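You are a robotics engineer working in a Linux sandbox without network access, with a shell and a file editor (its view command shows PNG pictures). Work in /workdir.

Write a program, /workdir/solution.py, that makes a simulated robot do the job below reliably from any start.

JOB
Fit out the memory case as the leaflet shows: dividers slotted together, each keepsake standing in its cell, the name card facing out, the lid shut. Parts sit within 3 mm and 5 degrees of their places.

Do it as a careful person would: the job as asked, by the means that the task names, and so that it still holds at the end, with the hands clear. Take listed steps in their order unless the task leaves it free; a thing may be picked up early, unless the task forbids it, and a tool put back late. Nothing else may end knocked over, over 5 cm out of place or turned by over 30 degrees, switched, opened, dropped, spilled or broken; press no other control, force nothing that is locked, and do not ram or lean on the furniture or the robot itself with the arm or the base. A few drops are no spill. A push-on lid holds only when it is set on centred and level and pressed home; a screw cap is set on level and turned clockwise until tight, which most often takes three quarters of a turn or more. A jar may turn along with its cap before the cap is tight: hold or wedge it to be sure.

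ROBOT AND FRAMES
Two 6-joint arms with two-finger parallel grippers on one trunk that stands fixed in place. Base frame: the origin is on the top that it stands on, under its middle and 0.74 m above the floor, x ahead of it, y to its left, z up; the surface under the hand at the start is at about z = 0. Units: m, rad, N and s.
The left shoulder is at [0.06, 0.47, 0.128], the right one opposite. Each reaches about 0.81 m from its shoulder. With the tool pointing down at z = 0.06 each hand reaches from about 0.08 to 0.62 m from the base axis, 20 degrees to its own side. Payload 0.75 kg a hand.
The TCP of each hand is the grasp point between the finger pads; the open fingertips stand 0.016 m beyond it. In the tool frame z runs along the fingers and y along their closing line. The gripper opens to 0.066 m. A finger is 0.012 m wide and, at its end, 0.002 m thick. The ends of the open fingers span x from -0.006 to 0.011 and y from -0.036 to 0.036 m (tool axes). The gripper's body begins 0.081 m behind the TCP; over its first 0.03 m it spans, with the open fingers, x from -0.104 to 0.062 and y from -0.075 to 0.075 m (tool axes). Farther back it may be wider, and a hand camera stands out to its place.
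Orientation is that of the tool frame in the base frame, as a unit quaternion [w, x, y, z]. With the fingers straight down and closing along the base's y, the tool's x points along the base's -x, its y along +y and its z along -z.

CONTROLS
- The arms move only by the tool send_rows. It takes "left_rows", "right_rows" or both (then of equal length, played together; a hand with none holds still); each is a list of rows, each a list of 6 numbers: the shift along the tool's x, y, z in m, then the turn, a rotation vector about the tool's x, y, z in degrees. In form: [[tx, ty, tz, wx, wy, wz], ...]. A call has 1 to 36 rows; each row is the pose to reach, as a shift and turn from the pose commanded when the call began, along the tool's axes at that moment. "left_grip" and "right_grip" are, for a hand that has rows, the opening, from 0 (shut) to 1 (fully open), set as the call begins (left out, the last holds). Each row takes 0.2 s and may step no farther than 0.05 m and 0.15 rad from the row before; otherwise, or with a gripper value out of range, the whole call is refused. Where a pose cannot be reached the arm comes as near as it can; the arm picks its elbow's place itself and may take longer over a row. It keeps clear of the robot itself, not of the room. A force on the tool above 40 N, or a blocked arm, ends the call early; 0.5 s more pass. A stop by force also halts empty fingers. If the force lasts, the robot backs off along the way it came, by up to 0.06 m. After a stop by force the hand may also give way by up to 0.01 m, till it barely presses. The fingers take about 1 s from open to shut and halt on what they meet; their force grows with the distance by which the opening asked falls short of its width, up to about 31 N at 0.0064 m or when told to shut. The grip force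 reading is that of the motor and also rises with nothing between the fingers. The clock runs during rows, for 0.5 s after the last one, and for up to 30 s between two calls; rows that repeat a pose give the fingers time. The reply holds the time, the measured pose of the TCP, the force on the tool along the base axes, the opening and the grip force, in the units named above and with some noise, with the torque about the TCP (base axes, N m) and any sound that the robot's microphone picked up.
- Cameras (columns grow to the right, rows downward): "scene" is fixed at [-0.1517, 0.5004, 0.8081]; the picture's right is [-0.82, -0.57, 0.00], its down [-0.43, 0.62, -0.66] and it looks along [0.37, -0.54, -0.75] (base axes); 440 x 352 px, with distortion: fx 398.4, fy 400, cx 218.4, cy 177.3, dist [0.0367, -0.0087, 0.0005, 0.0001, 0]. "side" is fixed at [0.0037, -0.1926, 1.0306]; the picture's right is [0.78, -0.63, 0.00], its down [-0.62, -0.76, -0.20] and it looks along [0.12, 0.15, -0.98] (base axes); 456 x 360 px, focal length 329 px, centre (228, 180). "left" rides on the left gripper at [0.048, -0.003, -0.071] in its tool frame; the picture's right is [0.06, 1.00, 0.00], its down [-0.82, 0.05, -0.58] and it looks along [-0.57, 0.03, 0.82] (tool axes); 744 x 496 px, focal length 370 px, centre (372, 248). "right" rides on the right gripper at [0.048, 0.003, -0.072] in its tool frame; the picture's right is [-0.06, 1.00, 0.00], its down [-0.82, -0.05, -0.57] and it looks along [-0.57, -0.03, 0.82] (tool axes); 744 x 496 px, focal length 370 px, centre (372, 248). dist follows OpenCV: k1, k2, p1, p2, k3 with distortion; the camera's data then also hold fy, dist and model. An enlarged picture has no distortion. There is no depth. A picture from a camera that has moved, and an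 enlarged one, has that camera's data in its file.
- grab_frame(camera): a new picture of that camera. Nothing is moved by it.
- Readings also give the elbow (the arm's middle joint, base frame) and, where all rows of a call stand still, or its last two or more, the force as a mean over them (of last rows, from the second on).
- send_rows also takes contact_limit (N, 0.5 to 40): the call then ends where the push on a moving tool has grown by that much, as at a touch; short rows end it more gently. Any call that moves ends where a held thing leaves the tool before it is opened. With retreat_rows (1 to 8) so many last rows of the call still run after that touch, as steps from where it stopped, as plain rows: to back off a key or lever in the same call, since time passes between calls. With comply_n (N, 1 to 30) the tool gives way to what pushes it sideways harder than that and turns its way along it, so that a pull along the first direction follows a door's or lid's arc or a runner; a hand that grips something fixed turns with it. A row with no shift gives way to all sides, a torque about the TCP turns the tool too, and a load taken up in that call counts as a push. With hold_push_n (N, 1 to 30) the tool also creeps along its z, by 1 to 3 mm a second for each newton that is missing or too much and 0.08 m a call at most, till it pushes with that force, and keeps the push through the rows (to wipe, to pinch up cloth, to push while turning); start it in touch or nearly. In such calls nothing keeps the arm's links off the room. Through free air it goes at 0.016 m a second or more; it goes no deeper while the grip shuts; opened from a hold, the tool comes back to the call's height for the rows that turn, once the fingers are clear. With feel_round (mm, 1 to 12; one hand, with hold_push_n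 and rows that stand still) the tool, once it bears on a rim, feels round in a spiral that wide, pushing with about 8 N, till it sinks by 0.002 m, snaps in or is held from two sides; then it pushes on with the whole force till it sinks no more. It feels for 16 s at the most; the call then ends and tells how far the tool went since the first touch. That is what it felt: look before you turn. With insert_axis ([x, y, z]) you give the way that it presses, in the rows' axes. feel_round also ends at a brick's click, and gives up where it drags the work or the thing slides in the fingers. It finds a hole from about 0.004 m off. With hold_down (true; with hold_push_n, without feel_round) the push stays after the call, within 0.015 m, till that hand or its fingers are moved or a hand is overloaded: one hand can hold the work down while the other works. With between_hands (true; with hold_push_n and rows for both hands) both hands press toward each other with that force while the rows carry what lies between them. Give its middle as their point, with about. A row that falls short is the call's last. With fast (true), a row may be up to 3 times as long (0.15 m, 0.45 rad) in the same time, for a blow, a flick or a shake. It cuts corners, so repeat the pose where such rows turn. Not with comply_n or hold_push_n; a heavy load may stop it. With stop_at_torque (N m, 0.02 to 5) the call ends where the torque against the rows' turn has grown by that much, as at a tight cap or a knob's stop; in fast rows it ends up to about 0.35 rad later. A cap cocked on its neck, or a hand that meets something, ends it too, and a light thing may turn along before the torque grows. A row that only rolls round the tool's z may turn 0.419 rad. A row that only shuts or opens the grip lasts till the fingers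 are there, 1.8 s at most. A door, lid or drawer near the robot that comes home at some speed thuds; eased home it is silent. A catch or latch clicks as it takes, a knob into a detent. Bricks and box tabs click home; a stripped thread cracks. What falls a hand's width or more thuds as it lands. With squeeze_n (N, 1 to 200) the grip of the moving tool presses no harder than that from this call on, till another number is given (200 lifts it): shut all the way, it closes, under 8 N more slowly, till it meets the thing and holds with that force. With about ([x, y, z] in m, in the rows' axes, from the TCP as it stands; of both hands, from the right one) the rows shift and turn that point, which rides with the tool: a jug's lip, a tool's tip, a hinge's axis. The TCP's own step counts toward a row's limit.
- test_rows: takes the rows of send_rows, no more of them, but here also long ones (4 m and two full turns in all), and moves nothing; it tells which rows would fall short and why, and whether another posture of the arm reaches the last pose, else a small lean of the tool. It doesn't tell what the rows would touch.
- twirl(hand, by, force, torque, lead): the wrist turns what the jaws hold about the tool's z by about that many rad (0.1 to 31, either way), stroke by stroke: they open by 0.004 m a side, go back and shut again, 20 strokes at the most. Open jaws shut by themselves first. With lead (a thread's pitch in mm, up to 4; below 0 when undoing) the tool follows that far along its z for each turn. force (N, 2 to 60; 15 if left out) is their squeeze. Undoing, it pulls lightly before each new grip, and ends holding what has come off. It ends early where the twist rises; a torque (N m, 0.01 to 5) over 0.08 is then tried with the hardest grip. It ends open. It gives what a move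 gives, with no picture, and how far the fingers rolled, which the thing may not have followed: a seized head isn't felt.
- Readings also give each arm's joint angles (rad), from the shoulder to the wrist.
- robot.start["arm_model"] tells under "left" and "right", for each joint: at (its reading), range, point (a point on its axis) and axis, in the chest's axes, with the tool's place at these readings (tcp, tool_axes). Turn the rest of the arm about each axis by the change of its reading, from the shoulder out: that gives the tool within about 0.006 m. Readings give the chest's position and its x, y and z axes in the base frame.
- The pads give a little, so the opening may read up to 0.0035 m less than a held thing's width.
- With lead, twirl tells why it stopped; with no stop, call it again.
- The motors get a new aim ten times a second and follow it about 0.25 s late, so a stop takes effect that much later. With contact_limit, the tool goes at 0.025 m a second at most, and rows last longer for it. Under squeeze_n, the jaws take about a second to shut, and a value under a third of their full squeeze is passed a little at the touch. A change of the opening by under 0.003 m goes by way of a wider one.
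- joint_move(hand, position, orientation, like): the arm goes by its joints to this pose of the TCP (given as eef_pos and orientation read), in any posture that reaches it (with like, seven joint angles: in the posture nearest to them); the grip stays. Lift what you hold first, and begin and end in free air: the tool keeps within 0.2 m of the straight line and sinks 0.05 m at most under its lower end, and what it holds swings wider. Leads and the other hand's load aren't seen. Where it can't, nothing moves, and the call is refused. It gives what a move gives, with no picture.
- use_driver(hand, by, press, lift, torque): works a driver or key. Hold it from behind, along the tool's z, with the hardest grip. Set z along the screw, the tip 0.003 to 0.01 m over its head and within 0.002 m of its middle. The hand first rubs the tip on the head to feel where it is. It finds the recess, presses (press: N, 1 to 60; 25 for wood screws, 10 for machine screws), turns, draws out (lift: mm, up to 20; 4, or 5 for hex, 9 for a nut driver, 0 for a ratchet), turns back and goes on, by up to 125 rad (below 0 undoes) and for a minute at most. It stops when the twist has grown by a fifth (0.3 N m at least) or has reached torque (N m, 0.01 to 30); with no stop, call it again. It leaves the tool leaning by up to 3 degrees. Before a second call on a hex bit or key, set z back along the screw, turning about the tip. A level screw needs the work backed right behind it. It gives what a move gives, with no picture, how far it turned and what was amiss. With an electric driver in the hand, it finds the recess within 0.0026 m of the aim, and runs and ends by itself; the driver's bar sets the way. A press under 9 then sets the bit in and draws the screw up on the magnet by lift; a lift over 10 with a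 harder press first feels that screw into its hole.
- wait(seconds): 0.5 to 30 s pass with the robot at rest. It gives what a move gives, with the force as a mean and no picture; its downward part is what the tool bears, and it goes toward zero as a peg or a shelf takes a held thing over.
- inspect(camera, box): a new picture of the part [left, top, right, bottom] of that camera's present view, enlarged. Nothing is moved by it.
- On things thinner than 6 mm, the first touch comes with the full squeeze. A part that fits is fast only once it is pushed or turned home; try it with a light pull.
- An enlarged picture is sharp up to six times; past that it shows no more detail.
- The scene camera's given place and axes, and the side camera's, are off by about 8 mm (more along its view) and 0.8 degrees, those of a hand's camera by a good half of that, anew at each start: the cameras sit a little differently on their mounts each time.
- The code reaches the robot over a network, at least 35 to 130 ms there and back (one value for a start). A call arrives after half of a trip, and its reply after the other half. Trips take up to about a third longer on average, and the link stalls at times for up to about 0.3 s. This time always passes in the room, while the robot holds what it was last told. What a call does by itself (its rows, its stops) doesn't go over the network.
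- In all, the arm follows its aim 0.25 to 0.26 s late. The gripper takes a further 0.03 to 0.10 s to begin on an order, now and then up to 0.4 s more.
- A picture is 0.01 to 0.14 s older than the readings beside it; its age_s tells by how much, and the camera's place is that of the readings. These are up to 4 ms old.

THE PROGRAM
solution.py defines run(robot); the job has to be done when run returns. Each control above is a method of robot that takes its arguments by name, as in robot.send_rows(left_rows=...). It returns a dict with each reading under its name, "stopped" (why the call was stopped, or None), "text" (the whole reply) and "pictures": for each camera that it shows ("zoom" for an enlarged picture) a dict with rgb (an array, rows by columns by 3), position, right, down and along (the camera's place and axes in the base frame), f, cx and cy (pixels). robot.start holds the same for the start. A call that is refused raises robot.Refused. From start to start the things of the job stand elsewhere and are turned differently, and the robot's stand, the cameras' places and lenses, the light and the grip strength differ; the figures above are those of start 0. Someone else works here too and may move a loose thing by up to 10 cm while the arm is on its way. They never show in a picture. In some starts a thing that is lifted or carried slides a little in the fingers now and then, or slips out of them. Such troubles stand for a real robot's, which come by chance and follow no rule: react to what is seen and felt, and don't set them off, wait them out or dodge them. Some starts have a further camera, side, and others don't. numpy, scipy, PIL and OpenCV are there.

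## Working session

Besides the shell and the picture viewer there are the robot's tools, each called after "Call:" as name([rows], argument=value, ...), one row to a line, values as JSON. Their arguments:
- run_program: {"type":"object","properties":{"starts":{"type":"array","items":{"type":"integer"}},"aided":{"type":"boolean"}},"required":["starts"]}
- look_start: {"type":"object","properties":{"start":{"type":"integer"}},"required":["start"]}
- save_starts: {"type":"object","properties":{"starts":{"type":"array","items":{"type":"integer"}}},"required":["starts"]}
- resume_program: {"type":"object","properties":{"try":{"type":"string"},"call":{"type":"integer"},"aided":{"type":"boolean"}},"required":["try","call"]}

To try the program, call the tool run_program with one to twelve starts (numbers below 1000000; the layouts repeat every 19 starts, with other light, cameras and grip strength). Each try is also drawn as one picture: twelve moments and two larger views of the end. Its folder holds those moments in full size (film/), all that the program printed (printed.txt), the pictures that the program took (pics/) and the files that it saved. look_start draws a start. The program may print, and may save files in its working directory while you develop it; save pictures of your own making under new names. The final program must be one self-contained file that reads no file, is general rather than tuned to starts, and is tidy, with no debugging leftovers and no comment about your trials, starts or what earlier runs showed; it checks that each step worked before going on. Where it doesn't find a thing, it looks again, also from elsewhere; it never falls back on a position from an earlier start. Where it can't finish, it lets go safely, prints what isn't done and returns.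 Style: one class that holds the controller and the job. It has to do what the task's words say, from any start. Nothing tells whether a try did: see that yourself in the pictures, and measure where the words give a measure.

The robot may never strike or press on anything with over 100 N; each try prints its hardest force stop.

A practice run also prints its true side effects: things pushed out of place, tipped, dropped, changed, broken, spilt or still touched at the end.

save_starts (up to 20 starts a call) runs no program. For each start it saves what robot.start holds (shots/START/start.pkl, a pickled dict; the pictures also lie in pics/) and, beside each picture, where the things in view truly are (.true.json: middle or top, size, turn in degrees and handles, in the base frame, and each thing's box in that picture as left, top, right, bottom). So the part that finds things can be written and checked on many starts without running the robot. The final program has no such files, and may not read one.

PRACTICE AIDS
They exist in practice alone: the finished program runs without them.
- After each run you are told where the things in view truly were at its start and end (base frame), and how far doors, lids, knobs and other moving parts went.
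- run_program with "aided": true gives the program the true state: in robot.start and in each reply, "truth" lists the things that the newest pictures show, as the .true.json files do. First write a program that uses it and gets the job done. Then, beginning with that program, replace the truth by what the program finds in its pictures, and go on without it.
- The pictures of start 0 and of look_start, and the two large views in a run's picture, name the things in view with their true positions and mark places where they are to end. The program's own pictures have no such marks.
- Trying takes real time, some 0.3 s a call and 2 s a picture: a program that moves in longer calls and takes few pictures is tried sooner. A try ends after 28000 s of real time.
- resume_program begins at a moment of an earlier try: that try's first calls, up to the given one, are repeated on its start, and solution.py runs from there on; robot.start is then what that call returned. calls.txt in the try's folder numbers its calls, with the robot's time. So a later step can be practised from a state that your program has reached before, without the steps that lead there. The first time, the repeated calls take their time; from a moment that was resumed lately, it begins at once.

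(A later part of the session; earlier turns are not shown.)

```bash
cd /workdir && cat src/10_head.py src/20_models.py
```

```text
"""Fit out the memory case: dividers, keepsakes, name card and lid, in the leaflet's order.

Every picture is matched against a model of the board and its parts. That gives the true
pose of each hand (the motors' readings are off by millimetres) and of each part. While one
hand sets a tight part in, the other watches it. Poses are 4 x 4 matrices in the base frame;
a small change of a pose is a 6-vector: a shift of its origin and a turn about that origin.
"""
import functools
import itertools
from types import SimpleNamespace as NS

import cv2
import numpy as np
from scipy.linalg import block_diag
from scipy.ndimage import gaussian_filter1d
from scipy.spatial.transform import Rotation

MM = 0.001
DEG = np.pi / 180
HANDS = ("left", "right")
OTHER = {"left": "right", "right": "left"}


class Trouble(Exception):
    """A step did not work out."""


# ---------------------------------------------------------------- poses

def pose(p=(0, 0, 0), R=np.eye(3)):
    T = np.eye(4)
    T[:3, :3], T[:3, 3] = R, p
    return T


def inv(T):
    return pose(-T[:3, :3].T @ T[:3, 3], T[:3, :3].T)


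def apply(T, P):
    return np.asarray(P) @ T[:3, :3].T + T[:3, 3]


def rot(w):
    return cv2.Rodrigues(np.array(w, float))[0]


def turn(w):
    return pose(R=rot(w))


def at(x, y, z, yaw=0):
    """A level pose, from millimetres and degrees."""
    return pose(np.array([x, y, z]) * MM, rot([0, 0, yaw * DEG]))


def nudge(T, d, about=None):
    c = T[:3, 3] if about is None else about
    R = rot(d[3:])
    return pose(c + R @ (T[:3, 3] - c) + d[:3], R @ T[:3, :3])


def raised(T, dz):
    return pose((0, 0, dz)) @ T


def delta(A, B):
    """The change that takes pose B to pose A."""
    return np.r_[A[:3, 3] - B[:3, 3], Rotation.from_matrix(A[:3, :3] @ B[:3, :3].T).as_rotvec()]


def lever(r):
    """Carries a change of pose over to the point that lies r from its origin."""
    A = np.eye(6)
    A[:3, 3:] = np.cross(r, np.eye(3))
    return A


def spread(shift, angle, axes=np.eye(4)):
    """A covariance of a pose, from millimetres and degrees along the axes of a pose."""
    root = block_diag(axes[:3, :3], axes[:3, :3]) * np.r_[np.ones(3) * shift * MM, np.ones(3) * angle * DEG]
    return root @ root.T


def heading(T):
    return np.arctan2(T[1, 0], T[0, 0])


def swung(T, p, axis):
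    """The pose at p whose z is axis, turned from T no more than that needs."""
    w = np.cross(T[:3, 2], axis) + 1e-9 * T[:3, 0]
    return pose(p, rot(w / np.linalg.norm(w) * np.arctan2(np.linalg.norm(w), T[:3, 2] @ axis)) @ T[:3, :3])


def tool(p, yaw, pitch=0, roll=0):
    """Fingers down, the camera looking towards yaw; pitch swings the fingers that way (degrees)."""
    R = Rotation.from_euler("ZYX", [yaw, -pitch, roll], degrees=True).as_matrix()
    return pose(p, R @ np.diag([-1.0, 1, -1]))


# ---------------------------------------------------------------- models, in millimetres

TABLE, MAT, WALNUT, LINING = (190, 186, 180), (84, 109, 84), (100, 77, 62), (190, 182, 165)
BEECH, PLY, TEAL, PAPER, BRASS = (160, 138, 105), (192, 168, 129), (98, 154, 150), (235, 235, 235), (190, 140, 45)
# The paints of loose things: mean and spread of log brightness, log red to green, log blue to green and log roughness.
PAINTS = {
    "red": ((-0.7, 0.9, -0.07, -3.2), (0.45, 0.18, 0.06, 1.2)),
    "white": ((-0.2, 0.05, -0.04, -2.6), (0.35, 0.06, 0.04, 1.2)),
    "dial": ((-0.02, 0.04, -0.04, -3.1), (0.22, 0.03, 0.03, 1.0)),
    "black": ((-1.35, 0.05, -0.03, -2.6), (0.4, 0.15, 0.1, 0.9)),
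    "brass": ((-0.65, 0.17, -0.52, -2.5), (0.55, 0.13, 0.22, 0.7)),
    "sand": ((-0.85, 0.09, -0.24, -2.6), (0.35, 0.06, 0.08, 0.45)),
    "glass": ((-0.35, -0.08, -0.03, -3.0), (0.35, 0.035, 0.04, 0.8)),
    "cork": ((-0.45, 0.25, -0.35, -3.6), (0.3, 0.05, 0.06, 1.1)),
    "lilac": ((-0.35, 0.09, 0.11, -2.8), (0.4, 0.045, 0.05, 0.45)),
    "granite": ((-0.35, 0.01, -0.01, -2.65), (0.4, 0.03, 0.03, 0.45)),
    "orange": ((-0.6, 0.57, -0.64, -3.4), (0.3, 0.08, 0.12, 1.0)),
    "navy": ((-1.3, -0.21, 0.35, -3.2), (0.35, 0.1, 0.09, 0.6)),
    "blue": ((-0.58, -0.37, 0.48, -3.9), (0.3, 0.06, 0.06, 1.0)),
    "brown": ((-1.3, 0.27, -0.31, -2.75), (0.35, 0.06, 0.08, 0.4)),
    "pine": ((-2.05, -0.12, -0.16, -3.1), (0.35, 0.16, 0.11, 0.9)),
    "green": ((-0.62, -0.47, -0.38, -4.0), (0.28, 0.085, 0.07, 0.9)),
    "ply": ((-0.5, 0.16, -0.29, -3.4), (0.45, 0.05, 0.065, 1.0)),
    "teal": ((-0.65, -0.43, -0.03, -3.5), (0.5, 0.05, 0.05, 1.1)),
    "cream": ((-0.1, 0.05, -0.1, -3.0), (0.4, 0.03, 0.04, 1.2)),
    "sea": ((-0.5, -0.38, 0.2, -3.8), (0.4, 0.06, 0.07, 1.0)),
    "walnut": ((-0.8, 0.23, -0.19, -3.3), (0.4, 0.05, 0.08, 0.7)),
}
MAT_X, MAT_Y, MAT_Z = (-114.8, 184.3), (-374.5, 384.6), 6.0
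FLOOR_Z, RIM_Z = 11.3, 49.8
SIGNS = (-1, 1)
# The grid on which the table is mapped from above.
CELL = 5
GROUND = np.dstack(np.meshgrid(np.arange(-300, 900, CELL), np.arange(-800, 800, CELL), indexing="ij")) * MM


def shape(boxes, lines=(), printed=False, level=None):
    """Boxes (colour, x, y, z ranges) and pale ruled lines, with points along their edges: all, or those at one level."""
    lo = np.array([[min(r) for r in b[1:]] for b in boxes]) * MM
    hi = np.array([[max(r) for r in b[1:]] for b in boxes]) * MM
    edges = [(np.array(a) * MM, np.array(b) * MM, np.zeros((2, 3))) for a, b in lines]
    for corners in np.stack([lo, hi], 1)[(hi - lo).max(1) < 1]:
        for k, i, j in ((0, 1, 2), (1, 2, 0), (2, 0, 1)):
            for u, v in ((0, 0), (0, 1), (1, 0), (1, 1)):
                a = corners[0].copy()
                a[i], a[j] = corners[u, i], corners[v, j]
                b = a.copy()
                b[k] = corners[1, k]
                if b[k] - a[k] > 4.5 * MM and (level is None or a[2] == level * MM):
                    edges.append((a, b, np.eye(3)[[i, j]] * [[2 * u - 1], [2 * v - 1]]))
    line = np.unique([np.where(a == b, a, 9) for a, b, _ in edges], axis=0, return_inverse=True)[1].ravel()
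    count = [max(int(np.linalg.norm(b - a) / MM), 3) for a, b, _ in edges]
    edge = np.repeat(np.arange(len(edges)), count)
    step = np.array([(b - a) / n for (a, b, _), n in zip(edges, count)])[edge]
    points = np.array([e[0] for e in edges])[edge] + step * np.concatenate([np.arange(n) + 0.5 for n in count])[:, None]
    return NS(lo=lo, hi=hi, colour=np.array([b[0] for b in boxes], float), points=points, step=step,
              edge=line[edge], faces=np.array([e[2] for e in edges])[edge], ruled=edge < len(lines), printed=printed,
              radius=0, middle=(lo.min(0) + hi.max(0)) / 2, half=(hi.max(0) - lo.min(0)) / 2)


def board_shape():
    """The table, the walls, and the mat with its stops and stands. The origin is on the table, under the case's middle."""
    boxes = [(TABLE, (-2000, 2000), (-2000, 2000), (-10, 0)), (MAT, MAT_X, MAT_Y, (0, MAT_Z)),
             (TABLE, (420, 2000), (-2000, 2000), (0, 900)), (TABLE, (-2000, 2000), (-2000, -640), (0, 900))]
    for s in SIGNS:
        for t in SIGNS:
            boxes += [(BEECH, (t * 85, t * 90), (s * 87, s * 120), (6, 13.7)),
                      (BEECH, (t * 57, t * 90), (s * 115, s * 120), (6, 13.7))]
        boxes += [(BEECH, (x + s * 2.6, x + s * 7.5), (y - 10, y + 10), (6, 17.7))
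                  for x in (-80, -33) for y in (190.1, 330.1, -175, -285)]
        boxes += [(BEECH, (20 + s * 1.6, 20 + s * 6.5), (-205, -185), (6, 17.7))]
    lines = [((x, -368, 6), (x, 378, 6)) for x in -107.16 + 25.4 * np.arange(12)]
    lines += [((-108, y, 6), (178, y, 6)) for y in -364.35 + 25.4 * np.arange(30)]
    return shape(boxes, lines)


def case_shape():
    boxes = [(LINING, (-76.1, 76.1), (-106.1, 106.1), (6, FLOOR_Z)),
             (BRASS, (-89.3, -83.9), (-26.5, 26.5), (10.3, 11.2)), (BRASS, (-89.3, -87.5), (-26.5, 26.5), (10.3, 14.8))]
    for s in SIGNS:
        boxes += [(WALNUT, (s * 76.1, s * 83.9), (-114, 114), (6, RIM_Z)),
                  (WALNUT, (-83.9, 83.9), (s * 106.1, s * 114), (6, RIM_Z)),
                  (BRASS, (-89.3, -83.9), (s * 26.5, s * 29.1), (10.3, 31.9)),
                  (BRASS, (-89.3, -87.5), (s * 21.4, s * 26.5), (10.3, 31.9))]
        boxes += [(WALNUT, (x + t * 2.7, x + t * 6.4), (s * 101.2, s * 106.1), (FLOOR_Z, 36.6))
                  for x in (-26, 26) for t in SIGNS]
    return shape(boxes)


def painted(form, *boxes):
    """Gives a form a fine and a rough skin over boxes (paint, x, y, z ranges)."""
    form.fine, form.rough = (box_skin(boxes, spacing * MM) for spacing in (2, 5))
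    return form


def box_skin(boxes, spacing):
    """Points spread over the outside of boxes, with their paints and their normals, whose length is their area."""
    corners = np.sort([box[1:] for box in boxes], 2).transpose(0, 2, 1) * MM
    points, normals, kinds = [], [], []
    for box, (lo, hi), k, side in ((b, c, k, s) for b, c in zip(boxes, corners) for k in range(3) for s in SIGNS):
        count = np.where(np.arange(3) == k, 1, np.ceil((hi - lo) / spacing))
        cells = np.array(list(np.ndindex(*count.astype(int))))
        P = lo + (cells + 0.1 + 0.8 * (cells.sum(1)[:, None] * [0.382, 0.618, 0.755] % 1)) * (hi - lo) / count
        P[:, k] = hi[k] if side > 0 else lo[k]
        beyond = (P + np.eye(3)[k] * side * 0.1 * MM)[:, None]
        P = P[~((beyond > corners[:, 0]) & (beyond < corners[:, 1])).all(2).any(1)]
        points.append(P)
        normals += [np.eye(3)[k] * side * np.prod((hi - lo) / count) / (hi - lo)[k]] * len(P)
        kinds += [list(PAINTS).index(box[0])] * len(P)
    return NS(points=np.vstack(points), normals=np.array(normals), paint=np.array(kinds))


def divider_shape(colour, paint, half, slot, side):
    """A strip along y, about its middle, with two slots in its upper (side 1) or lower half."""
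    spans = (-half, -slot - 2.4), (-slot + 2.4, slot - 2.4), (slot + 2.4, half)
    boxes = [((-2, 2), (-half, half), (-15 * side, 0))] + [((-2, 2), y, (0, 15 * side)) for y in spans]
    return painted(shape([(colour, *box) for box in boxes]), *[(paint, *box) for box in boxes])


def round_shape(tip, foot, *bands):
    """A thing that is round about its upright axis, to be held with the fingertips at the height tip.

    foot is the radius of its base. Each band is a paint and the points (radius, height) that its outline runs through.
    """
    outline = np.array([(0, 0), (foot, 0)] + [point for band in bands for point in band[1:]], float) * MM
    paints = [list(PAINTS).index(band[0]) for band in bands for _ in band[1:]]
    radius, height = outline.max(0)
    form = shape([(TABLE, (-radius / MM, radius / MM), (-radius / MM, radius / MM), (0, height / MM))])
    vars(form).update(outline=outline, radius=radius, height=height, foot=foot * MM, tip=tip * MM,
                      width=2 * np.interp(np.linspace(tip * MM, height, 60), *outline.T[::-1]).max())
    form.fine, form.rough = (skin(outline, paints[:1] + paints, spacing * MM) for spacing in (1.1, 4))
    form.leaning = np.array([leaning(form.fine.points, tilt * DEG) for tilt in range(42, -1, -1)])
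    return form


def leaning(points, tilt):
    """How far out from the mat's edge, and how high, a thing's base is when it rests on that edge with this tilt."""
    x, _, z = (points @ rot([0, tilt, 0]).T).T
    return -x[z - z.min() < MAT_Z * MM].min(), -z.min(), tilt


def skin(outline, paints, spacing):
    """Points spread over a round surface, with their paints and their normals, whose length is their area."""
    points, normals, kinds = [], [], []
    for a, b, paint in zip(outline, outline[1:], paints):
        rings = int(np.linalg.norm(b - a) / spacing) + 1
        for r, z in a + np.outer(np.arange(rings) + 0.5, b - a) / rings:
            count = int(2 * np.pi * r / spacing) + 3
            out = np.exp(1j * (np.arange(count) * 2 * np.pi / count + len(points)))
            (dr, dz), arc = (b - a) / rings, 2 * np.pi * r / count
            points.append(np.c_[r * out.real, r * out.imag, np.full(count, z)])
            normals.append(np.c_[dz * out.real, dz * out.imag, np.full(count, -dr)] * arc)
            kinds += [paint] * count
    return NS(points=np.vstack(points), normals=np.vstack(normals), paint=np.array(kinds))


# Flat parts: their shape, where they wait on the board and where they belong in the case.
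LONG, SHORT = divider_shape(PLY, "ply", 105.4, 36, 1), divider_shape(TEAL, "teal", 75.4, 26, -1)
CARD = painted(shape([(PAPER, (-1, 1), (-25, 25), (-16, 16))], printed=True), ("sea", (-1, 0), (-25, 25), (-16, -8)),
               ("cream", (-1, 0), (-25, 25), (-8, 16)), ("cream", (0, 1), (-25, 25), (-16, 16)))
# The lid's frame, knob and lip, about the middle of its underside.
FRAME = [box for s in SIGNS for box in (((s * 68, s * 84), (-114, 114), (6.3, 13.2)), ((-68, 68), (s * 98, s * 114), (6.3, 13.2)))]
LIP = [box for s in SIGNS for box in (((s * 71, s * 75), (-105, 105), (0, 6.3)), ((-71, 71), (s * 101, s * 105), (0, 6.3)))]
KNOB = (-11, 11), (-11, 11), (9.5, 30.5)
LID = painted(shape([(WALNUT, *box) for box in FRAME] + [(BRASS, *KNOB)], level=13.2),
              *[("walnut", *box) for box in FRAME + LIP], ("brass", *KNOB))
PARTS = {
    "far long divider": (LONG, at(-33, 260.1, 21), at(26, 0, FLOOR_Z + 15)),
    "near long divider": (LONG, at(-80, 260.1, 21), at(-26, 0, FLOOR_Z + 15)),
    "left short divider": (SHORT, at(-33, -230, 21), at(0, 36, FLOOR_Z + 15, 90)),
    "right short divider": (SHORT, at(-80, -230, 21), at(0, -36, FLOOR_Z + 15, 90)),
    "name card": (CARD, at(20, -195, 22), at(-85.7, 0, FLOOR_Z + 16)),
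}

# Keepsakes in the leaflet's order: their shape and the middle of their cell.
KEEPSAKES = {
    "lighthouse": (round_shape(9.5, 12.2, ("red", (11.2, 4.5)), ("white", (10.3, 10)), ("red", (9.4, 15)), ("white", (8.7, 19.8)),
                               ("black", (10.2, 19.8), (10.2, 21.4), (6, 21.4)), ("brass", (6, 25.6)),
                               ("red", (7.9, 25.8), (0, 31.2))), at(52, 72, FLOOR_Z)),
    "sand jar": (round_shape(6, 13.2, ("sand", (13.2, 15.2)), ("glass", (13.2, 18.7), (8, 23), (8.8, 24.7), (7.2, 24.7)),
                             ("cork", (7.9, 30.7), (0, 30.7))), at(52, 0, FLOOR_Z)),
    "shell": (round_shape(5.5, 9, ("lilac", (14.5, 3), (17.3, 8.5), (16, 15), (11, 20), (4, 22), (0, 22))), at(52, -72, FLOOR_Z)),
    "compass": (round_shape(6, 17.3, ("brass", (17.3, 12.5), (15.5, 13.8), (14.4, 14)), ("dial", (0, 14))), at(0, 72, FLOOR_Z)),
    "pebble": (round_shape(5, 9, ("granite", (15.5, 3), (17.7, 8), (15.3, 14.4), (6, 18.8), (0, 18.8))), at(0, 0, FLOOR_Z)),
    "buoy": (round_shape(5.5, 8, ("orange", (13.5, 4), (14.5, 8)), ("white", (15.5, 8), (15.5, 12.5), (14.5, 12.5)),
                         ("orange", (12.7, 18.3), (3, 22.5)), ("black", (2.9, 30), (0, 30))), at(0, -72, FLOOR_Z)),
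    "reel": (round_shape(8, 15.1, ("ply", (15.1, 2.8), (13.6, 2.8)), ("navy", (13.6, 23.2)),
                         ("blue", (15.1, 23.2), (15.1, 26), (0, 26))), at(-52, 72, FLOOR_Z)),
    "larch cone": (round_shape(5.5, 9.5, ("brown", (14.5, 4), (15, 10.3), (11.8, 20.7), (2, 31), (0, 31))), at(-52, 0, FLOOR_Z)),
    "film tub": (round_shape(12, 15.1, ("pine", (15.1, 24.3)), ("green", (16.2, 24.3), (16.2, 29), (0, 29))), at(-52, -72, FLOOR_Z)),
}
# The angles between the fingers and a keepsake's axis on its way to its cell or to a free spot, and the turns about that axis.
CELL_PITCHES = (0, 7, -7, 14, -14, 20, -20)
SPOT_PITCHES = CELL_PITCHES + tuple(s * pitch for pitch in range(25, 181, 5) for s in SIGNS)
ROUND_TURNS = np.array([at(0, 0, 0, yaw) for yaw in range(0, 360, 15)])
# Level places where a keepsake can be set down on its way, to be taken anew.
FREE_SPOTS = [(x, y, MAT_Z) for x in (145, 100) for y in (0, -50, 50, -170, -230)] + [(-56, -230, MAT_Z)] + [(-160, y, 0) for y in (0, -70, 70, -140)]

# A finger's outline as its camera sees it (tool frame, y outwards from the pad), and the camera's mount.
FINGER = np.array([[-18.63, 4.62, -33.88], [-0.81, -0.39, 14.96], [6.36, -0.33, 15.06],
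                   [8.72, 1.09, 16.11], [14.78, 14.1, -13.88]]) * MM
MOUNT = {"left": pose((0.04745, -0.00266, -0.07186), rot([-0.48989, -0.46196, 1.45888])),
         "right": pose((0.04744, 0.00277, -0.07101), rot([-0.46912, -0.49831, 1.57474]))}
FULL_OPEN, CARRY_HEIGHT, HOVER = 0.066, 0.088, 45
# Balls (x, y, z, radius) along a finger's corners and round the rest of the gripper, in the tool frame.
FINGER_HULL = np.vstack([tip + np.outer(np.r_[0:0.6:0.045, 0.7, 0.85, 1], np.subtract(root, tip)) for tip, root in (
    ([0, 1, 14, 1], [-26, 8, -52, 1]), ([0, 1, 14, 1], [-26, 29, -52, 1]), ([4, 1, 14, 1], [0, 29, -52, 1]),
    ([8, 1, 14, 1], [26, 8, -52, 1]), ([8, 1, 14, 1], [26, 29, -52, 1]))]) * MM
GRIPPER_HULL = np.array([[0, y, -88, 28] for y in (-56, -20, 20, 56)]
                        + [[-86, 0, -118, 34], [-50, 0, -122, 20], [55, 0, -82, 14], [0, 0, -140, 40]]) * MM
# The leaflet's stand leans back from just behind the board; spools of twine stand by the wall.
FIXTURES = {"leaflet": (shape([(PAPER, (0, 150), (-208, 208), (0, 320))]), at(207, 8, 0) @ turn([0, 30 * DEG, 0])),
            "spools": (shape([(BEECH, (-26, 26), (s * 529, s * 581), (0, 50)) for s in SIGNS]), at(350, 0, 0))}
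# The leaflet's order, and where everything belongs in the case.
STEPS = [*list(PARTS)[:4], *KEEPSAKES, "name card", "lid"]
FORMS = {**{name: entry[0] for name, entry in {**PARTS, **KEEPSAKES}.items()}, "lid": LID}
SEATS = {**{name: entry[-1] for name, entry in {**PARTS, **KEEPSAKES}.items()}, "lid": at(0, 0, RIM_Z - 6.3)}
```

```bash
cd /workdir && cat src/30_arms.py
```

```text
class MemoryCaseJob:
    """The controller and the job."""

    def __init__(self, robot):
        self.robot = robot
        self.now = robot.start
        self.random = np.random.default_rng(0)
        self.arms = {hand: self.make_arm(hand) for hand in HANDS}
        self.bodies = {}
        self.fallen = {}  # the last known pose of each thing that may now lie any way up

    # ------------------------------------------------------------ kinematics

    def make_arm(self, hand):
        start, joints = self.robot.start, [0, 1, 3, 4, 5, 6]
        model, chest = start["arm_model"][hand], np.array(start["chest position"])
        axis = np.array(model["axis"])[joints]
        tcp = pose(model["tcp"] + chest, Rotation.from_matrix(np.transpose(model["tool_axes"])).as_matrix())
        limits = np.array(model["range"])[joints]
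        limits[2] = limits[2, 0] + 0.15, min(limits[2, 1], 2.76)  # the elbow stays off straight and off fully folded
        return NS(zero=np.array(model["at"])[joints], range=limits, joints=joints,
                  point=np.array(model["point"])[joints] + chest, axis=axis / np.linalg.norm(axis, axis=1)[:, None],
                  tcp=tcp, aim=tcp, grip=1.0, fixes=[], gain=None, held=None, mount=MOUNT[hand], tint=np.zeros(3, np.float32),
                  sag=np.array([0, -7, 2, 0, 0, 0]) * 1e-3, stick=np.array([5, 11, 6, 1.5, 1.5, 3.5]) * 1e-3,
                  given_mount=inv(tcp) @ self.make_view(hand, start["pictures"][hand]).given)

    def forward(self, hand, q):
        """The tool's pose at joint angles q, and its Jacobian."""
        arm, R, p = self.arms[hand], np.eye(3), np.zeros(3)
        axes, points = np.zeros((6, 3)), np.zeros((6, 3))
        for i in range(6):
            axes[i], points[i] = R @ arm.axis[i], R @ arm.point[i] + p
            R = R @ rot(arm.axis[i] * (q[i] - arm.zero[i]))
            p = points[i] - R @ arm.point[i]
        T = pose(p, R) @ arm.tcp
        return T, np.vstack([np.cross(axes, T[:3, 3] - points).T, axes.T])

    def inverse(self, hand, T, q):
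        """Joint angles near q that give the pose T, or None."""
        q = np.array(q, float)
        for _ in range(20):
            reached, J = self.forward(hand, q)
            error = delta(T, reached)
            if np.abs(error).max() < 1e-5:
                q[5] = np.angle(np.exp(1j * q[5]))
                return q
            step = np.linalg.solve(J.T @ J + 1e-5 * np.eye(6), J.T @ error)
            q += step * min(1, 0.6 / np.abs(step[:5]).max())
        return None

    def joints_for(self, hand, goal):
        """The joint angles that the motors read when the tool truly is at goal, or None."""
        arm = self.arms[hand]
        wrist, shoulder = apply(goal @ inv(arm.tcp), arm.point[4]), arm.point[1]
        if np.linalg.norm(wrist - shoulder) > 0.63:
            return None
        swing = np.angle(complex(*(wrist - shoulder)[:2]) / complex(*(arm.point[4] - shoulder)[:2]))
        q = np.array([arm.zero[0] + arm.axis[0, 2] * swing, 0.3, 1.3, 0, 1.55, 0])
        reached, J = self.forward(hand, q)
        q[5] = delta(goal, reached)[3:] @ J[3:, 5]
        q = self.inverse(hand, pose(0.06 * (shoulder - wrist)) @ goal, q)
        for _ in range(2):
            q = None if q is None else self.inverse(hand, nudge(goal, -self.misreading(hand, q)[0]), q)
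        return q

    def posture(self, hand, goal):
        """The same, if they leave room for corrections."""
        q = self.joints_for(hand, goal)
        low, high = self.arms[hand].range.T + [[0.1, 0.04, 0.25, 1.5, 2.03, 0.1], [-0.1, -0.04, -0.07, -1.5, -0.06, -0.1]]
        return q if q is not None and ((low < q) & (q < high)).all() else None

    def within_reach(self, hand, T):
        """The pose T, drawn in towards the shoulder or out from it as far as the arm needs."""
        out = rot([0, 0, self.bearing(hand, T[:3, 3]) * DEG])[:, 0] * MM
        options = (pose(out * shift) @ T for shift in (0, -3, -6, -11, -20, 20, -40, 40, -70, 70))
        return next((P for P in options if self.posture(hand, P) is not None), T)

    def reading(self, hand):
        """The tool's pose and the joint angles as the motors read them."""
        w, x, y, z = self.now[hand + "_orientation"]
        T = pose(self.now[hand + "_eef_pos"], Rotation.from_quat([x, y, z, w]).as_matrix())
        q = np.array(self.now[hand + "_joint angles"])[self.arms[hand].joints]
        reached, J = self.forward(hand, q)
        A = J / np.repeat([0.1 * MM, 0.0006], 3)[:, None]
        b = delta(T, reached) / np.repeat([0.1 * MM, 0.0006], 3)
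        q = q + np.linalg.solve(A.T @ A + np.eye(6) / 0.0006 ** 2, A.T @ b)
        return self.forward(hand, q)[0], q

    # ------------------------------------------------------------ true pose against read pose

    @staticmethod
    def kinship(A, B):
        """Prior covariance of the reading's error between two lists of postures."""
        apart = (((np.array([a.q for a in A])[:, None] - [b.q for b in B]) * [0.6, 1, 1, 1, 1, 0.15]) ** 2).sum(2)
        joint = (np.array([15, 30, 30, 20, 30, 20]) ** 2
                 + np.array([3, 12, 12, 6, 10, 3]) ** 2 * np.exp(-apart / 2 / 1.0 ** 2)[..., None]
                 + np.array([0.7, 1, 1, 1.5, 1.5, 1.5]) ** 2 * np.exp(-np.sqrt(apart) / 0.15)[..., None]) * 1e-6
        K = np.einsum("aik,abk,bjk->aibj", [a.J for a in A], joint, [b.J for b in B], optimize=True)
        K += np.einsum("aik,kl,bjl->aibj", [a.base for a in A], spread(15, 1.2), [b.base for b in B], optimize=True)
        return K.reshape(6 * len(A), 6 * len(B))

    def station(self, hand, q):
        T, J = self.forward(hand, q)
        return NS(q=q, J=J, base=lever(T[:3, 3] - self.arms[hand].point[0]))

    def misreading(self, hand, q, doubt=False):
        """The change from the read to the true pose at q (a Gaussian process over the camera's fixes)."""
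        arm, here = self.arms[hand], [self.station(hand, q)]
        if not arm.fixes:
            return np.zeros(6), self.kinship(here, here)
        K = self.kinship(here, arm.fixes)
        return K @ arm.weights, self.kinship(here, here) - K @ arm.gain @ K.T + spread(0.1, 0.03) if doubt else None

    def learn(self, hand, q, error, covariance):
        arm, fix = self.arms[hand], self.station(hand, q)
        fix.error, fix.covariance = error, covariance + spread(0.1, 0.03)
        arm.fixes = [f for f in arm.fixes if np.abs(f.q - q).max() > 0.01][-90:] + [fix]
        arm.gain = np.linalg.inv(self.kinship(arm.fixes, arm.fixes) + block_diag(*[f.covariance for f in arm.fixes]))
        arm.weights = arm.gain @ np.concatenate([f.error for f in arm.fixes])

    def where(self, hand):
        """The tool's true pose."""
        T, q = self.reading(hand)
        return nudge(T, self.misreading(hand, q)[0])

    # ------------------------------------------------------------ motion

    def play(self, hand, aims, **options):
        """Runs commanded poses, one a row. False if the arm stopped short."""
        arm = self.arms[hand]
        for first in range(0, len(aims), 36):
            steps = [delta(inv(arm.aim) @ T, np.eye(4)) for T in aims[first:first + 36]]
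            rows = [np.r_[d[:3], d[3:] / DEG].tolist() for d in steps]
            self.now = self.robot.send_rows(**{hand + "_rows": rows}, **options)
            short = bool(self.now["stopped"]) or "out of reach" in self.now["text"]
            arm.aim = self.reading(hand)[0] if short else aims[first:first + 36][-1]
            for holder in (h for h in HANDS if self.arms[h].held):
                self.check_hold(holder)
            if short:
                return False
        return True

    def check_hold(self, hand):
        """Takes the held thing along in the model, or gives it up if it has left the fingers."""
        arm, body = self.arms[hand], self.bodies[self.arms[hand].held]
        body.T = self.where(hand) @ body.grasp
        if "left the tool" in (self.now["stopped"] or "") or self.now[hand + "_opening"] < 0.4 * body.width:
            name, arm.held = arm.held, None
            self.lose(name)
            raise Trouble(f"the {name} slipped out of the fingers")

    def take_hold(self, hand, name, hold, width):
        """Shuts the fingers on a thing that is about that wide, which centres it between them."""
        body = self.bodies[name]
        found = self.set_grip(hand, 0, squeeze_n=15 if name in KEEPSAKES else 200)
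        if not max(width - 7 * MM, 0.15 * width) < found < width + 4 * MM:
            if not self.arms[OTHER[hand]].held:
                self.lose(name)
            raise Trouble(f"the {name} is not between the fingers")
        body.grasp = inv(self.where(hand)) @ body.T
        body.grasp[1, 3] -= apply(body.grasp, hold[:3, 3])[1]
        body.width, body.sure, body.seat = found, False, None
        self.arms[hand].held, self.arms[OTHER[hand]].held = name, None

    def release(self, hand, width, away=(0, 0, 0.05)):
        """Opens to the given width, moves clear and opens fully. Fingers that open against something draw back first."""
        self.arms[hand].held = None
        reached = self.set_grip(hand, width, squeeze_n=200)
        if reached < width - 1 * MM:
            self.set_grip(hand, reached - 2.2 * MM)
        self.move(hand, self.within_reach(hand, pose(away) @ self.where(hand)), speed=0.012, free=False)
        self.set_grip(hand, FULL_OPEN)
        self.bodies["case"].doubt = self.case_play()

    def route(self, hand, goals, speed):
        """Joint angles along straight lines through true poses, easing in and out; speed is in m a row."""
        a, qa = self.reading(hand)
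        path = [qa]
        for goal in goals:
            qb = self.joints_for(hand, goal)
            if qb is None:
                raise Trouble(f"the {hand} hand cannot reach there")
            b = self.forward(hand, qb)[0]
            count = int(max(np.linalg.norm(b[:3, 3] - a[:3, 3]) / speed, np.abs(qb - qa)[[0, 5]].max() / 0.16,
                            np.linalg.norm(delta(b, a)[3:]) / 0.1)) + 1
            share = np.arange(1, count + 1) / count
            for s in share - 0.25 * np.sin(2 * np.pi * share) / (2 * np.pi):
                between = pose(a[:3, 3] + s * (b[:3, 3] - a[:3, 3]), self.forward(hand, qa + s * (qb - qa))[0][:3, :3])
                q = self.inverse(hand, between, path[-1])
                path.append(qa + s * (qb - qa) if q is None else q)
            a, qa = b, qb

    def follow(self, hand, path, free=True, **options):
        """Leads the joints along a path, aiming ahead of each by its friction; in free air, learns that friction."""
        arm, aims = self.arms[hand], []
        way = np.clip(np.diff(path, axis=0) / 0.0015, -1, 1)
        lead = path[1:] + arm.sag + way * arm.stick
        for q in lead:
            last = aims[-1] if aims else arm.aim
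            d = delta(self.forward(hand, q)[0], last)
            count = int(max(np.linalg.norm(d[:3]) / 0.049, np.linalg.norm(d[3:]) / 0.148)) + 1
            aims += [nudge(last, d * (i + 1) / count) for i in range(count)]
        done = self.play(hand, aims, **options)
        if done and free:
            miss = np.clip(path[-1] - self.reading(hand)[1], -0.012, 0.012)
            arm.sag = arm.sag + (0.45 if len(path) > 3 else 0.25) * miss
            arm.stick = np.clip(arm.stick + 0.12 * way[-1] * miss, 0.0005, 0.02)
        return done

    def move(self, hand, *goals, speed=0.034, **options):
        return self.follow(hand, self.route(hand, goals, speed), **options)

    def settle(self, hand, goal, within=0.7 * MM, tries=5, free=True):
        """Corrects in small steps until the tool is at goal."""
        for _ in range(tries):
            error = delta(goal, self.where(hand)) * [1, 1, 0.35, 0.04, 0.04, 0.04]
            if np.linalg.norm(error) < within:
                break
            self.move(hand, goal, free=free)

    def set_grip(self, hand, width, **options):
        arm = self.arms[hand]
        arm.grip = float(np.clip(width / FULL_OPEN, 0, 1))
        self.play(hand, [arm.aim], **{hand + "_grip": arm.grip}, **options)
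        return self.now[hand + "_opening"]

    # ------------------------------------------------------------ keeping clear

    @staticmethod
    def gripper_hull(T, width):
        """Balls (x, y, z, radius) that stand for the fingers and the gripper."""
        balls = np.vstack([(FINGER_HULL + [0, width / 2, 0, 0]) * [1, s, 1, 1] for s in SIGNS] + [GRIPPER_HULL])
        return np.c_[apply(T, balls[:, :3]), balls[:, 3]]

    def hull(self, hand, T, q, width):
        """The same with the forearm, the elbow and what the hand holds."""
        arm = self.arms[hand]
        elbow = arm.point[2]
        for i in (1, 0):
            elbow = rot(arm.axis[i] * (q[i] - arm.zero[i])) @ (elbow - arm.point[i]) + arm.point[i]
        forearm = np.linspace(apply(T, [0, 0, -0.2]), elbow, 7)
        return np.vstack([self.gripper_hull(T, width), np.c_[forearm, [0.045] * 6 + [0.085]], self.load_hull(hand, T)])

    def load_hull(self, hand, T):
        if not self.arms[hand].held:
            return np.zeros((0, 4))
        body = self.bodies[self.arms[hand].held]
        points = body.shape.rough.points[::len(body.shape.rough.points) // 120]
        return np.c_[apply(T @ body.grasp, points), np.full(len(points), MM)]

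    def room(self, balls, ignore=()):
        """The least distance from the balls to the things on the table and to the robot's feet and post."""
        P, radius = balls[:, :3], balls[:, 3]

        def to_drum(Q, centre, r, top):
            return np.maximum(np.linalg.norm(Q[:, :2] - centre, axis=1) - r, Q[:, 2] - top)
        gaps = [to_drum(P, 0, 0.053, 0.09), to_drum(P, np.outer(P[:, 2] - 0.07, [-0.3, 0]), 0.035, 1)]
        gaps += [to_drum(P, arm.point[0, :2], 0.112, 0.13) for arm in self.arms.values()]
        for name, body in self.bodies.items():
            s, Q = body.shape, apply(inv(body.T), P)
            if name in ignore:
                continue
            if s.radius:
                gaps.append(np.maximum(to_drum(Q, 0, s.radius, s.height), -Q[:, 2]))
            else:
                out = np.abs(Q[:, None] - (s.lo + s.hi) / 2) - (s.hi - s.lo) / 2
                gaps.append((np.linalg.norm(np.maximum(out, 0), axis=2) + np.minimum(out.max(2), 0)).min(1))
        return (np.min(gaps, 0) - radius).min()

    def apart(self, balls, others):
        return (np.linalg.norm(balls[:, None, :3] - others[:, :3], axis=2) - balls[:, 3:] - others[:, 3]).min()

    def strain(self, hand, poses, width=None, ignore=()):
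        """How far the wrist rolls at these poses; infinite if one is out of reach or, with the fingers that wide, has no room."""
        rolls = []
        for T in poses:
            q = self.posture(hand, T)
            if q is None or width and self.room(self.hull(hand, T, q, width), ignore) < 0:
                return np.inf
            rolls.append(abs(q[5]))
        return max(rolls)

    def present_hull(self, hand):
        return self.hull(hand, self.where(hand), self.reading(hand)[1], self.now[hand + "_opening"])

    def travel(self, hand, goal, height=0.095, speed=0.034):
        """Goes up to a safe height, across by the clearest of a few ways, and down to goal."""
        arm, here = self.arms[hand], self.where(hand)
        other, width = self.present_hull(OTHER[hand]), self.now[hand + "_opening"]
        first, last = ([self.within_reach(hand, raised(T, height - T[2, 3]))] * int(T[2, 3] < height - 0.004) for T in (here, goal))
        if np.linalg.norm(goal[:2, 3] - here[:2, 3]) < 0.012 and np.linalg.norm(delta(goal, here)[3:]) < 0.2:
            first = last = []
        half = self.forward(hand, self.route(hand, first + (last + [goal])[:1], 1)[[0, -1]].mean(0))[0]
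        middle = (([here] + first)[-1] + (last + [goal])[0])[:3, 3] / 2
        front = np.r_[self.bodies["board"].T[0, 3], middle[1:]]
        best = None
        for via in (None, half[:3, 3], front, front + [0, 0, 0.06], front + [0.07, 0, 0.03], middle + [0, 0, 0.1], front + [-0.06, 0, 0.1]):
            try:
                path = self.route(hand, first + ([] if via is None else [self.within_reach(hand, pose(via, half[:3, :3]))]) + last + [goal], speed)
            except Trouble:
                continue
            gap = 0.02 if ((path[1:] > arm.range[:, 0]) & (path[1:] < arm.range[:, 1])).all() else -1
            for q in path[1:-1]:
                T = nudge(self.forward(hand, q)[0], self.misreading(hand, q)[0])
                if min(np.linalg.norm(T[:2, 3] - end[:2, 3]) for end in (here, goal)) > 0.012:
                    balls = self.hull(hand, T, q, width)
                    gap = min(gap, self.room(balls, [arm.held]), self.apart(balls, other) - 0.01)
            if best is None or gap > best[0] + 0.002:
                best = gap, path
            if gap > 0.008:
                break
        if best is None or best[0] < -0.008 or not self.follow(hand, best[1]):
            raise Trouble(f"the {hand} hand has no clear way")

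    def parking(self, hand):
        """The hand's place aside, in front of its own shoulder."""
        return tool(self.arms[hand].point[0] * [1, 0.96, 0] + [0.25, 0, 0.2], 0)

    def is_parked(self, hand):
        return np.linalg.norm(np.array(self.now[hand + "_eef_pos"]) - self.parking(hand)[:3, 3]) < 0.05

    def park(self, hand):
        if not self.is_parked(hand):
            self.travel(hand, self.parking(hand))

    def viewpoint(self, hand, target, bearing, distance, height, rise=8):
        """The tool pose from which the camera sees target that many degrees beyond its picture's middle."""
        T = tool((0, 0, 0), bearing, np.arctan2(distance, height) / DEG - 35 - rise)
        camera = target + [-distance * np.cos(bearing * DEG), -distance * np.sin(bearing * DEG), height]
        return pose(camera - apply(T, self.arms[hand].mount[:3, 3]), T[:3, :3])

    def bearing(self, hand, point):
        """The direction from the hand's shoulder to a point, in degrees."""
        return np.angle(complex(*(point[:2] - self.arms[hand].point[0, :2])), deg=True)

    def vantage(self, hand, points, avoid, face=(0, 0, 0)):
        """A pose from which this hand sees the points between its fingers while the other hand fills the hulls in avoid.

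        It looks as squarely as it can onto a face with the given normal.
        """
        view = self.make_view(hand, self.robot.start["pictures"][hand])
        blocked = cv2.dilate(self.finger_pixels(view, FULL_OPEN), np.ones((31, 31), np.uint8))
        target, options = points.mean(0), []
        natural = self.bearing(hand, target) * 0.8
        for bearing in natural + np.arange(-50, 51, 10):
            for distance in np.arange(0.18, 0.4, 0.02):
                for height in (0.12, 0.15, 0.19, 0.23):
                    sight = np.array([distance * np.cos(bearing * DEG), distance * np.sin(bearing * DEG), -height])
                    length = np.linalg.norm(sight)
                    cost = length + abs(bearing - natural) / 700 - 0.4 * min(abs(sight @ face) / length, 0.65)
                    options.append((cost, bearing, distance, height))
        for _, bearing, distance, height in sorted(options):
            T = self.viewpoint(hand, target, bearing, distance, height, rise=4)
            if self.read_at(blocked, self.project(view, points, T @ self.arms[hand].mount)[0][None], 1).any():
                continue
            q = self.posture(hand, T)
            if q is not None:
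                balls = self.hull(hand, T, q, FULL_OPEN)
                if self.room(balls) > 0.015 and self.apart(balls, np.vstack(avoid)) > 0.035:
                    return T
        raise Trouble(f"the {hand} hand finds no place to watch from")
```

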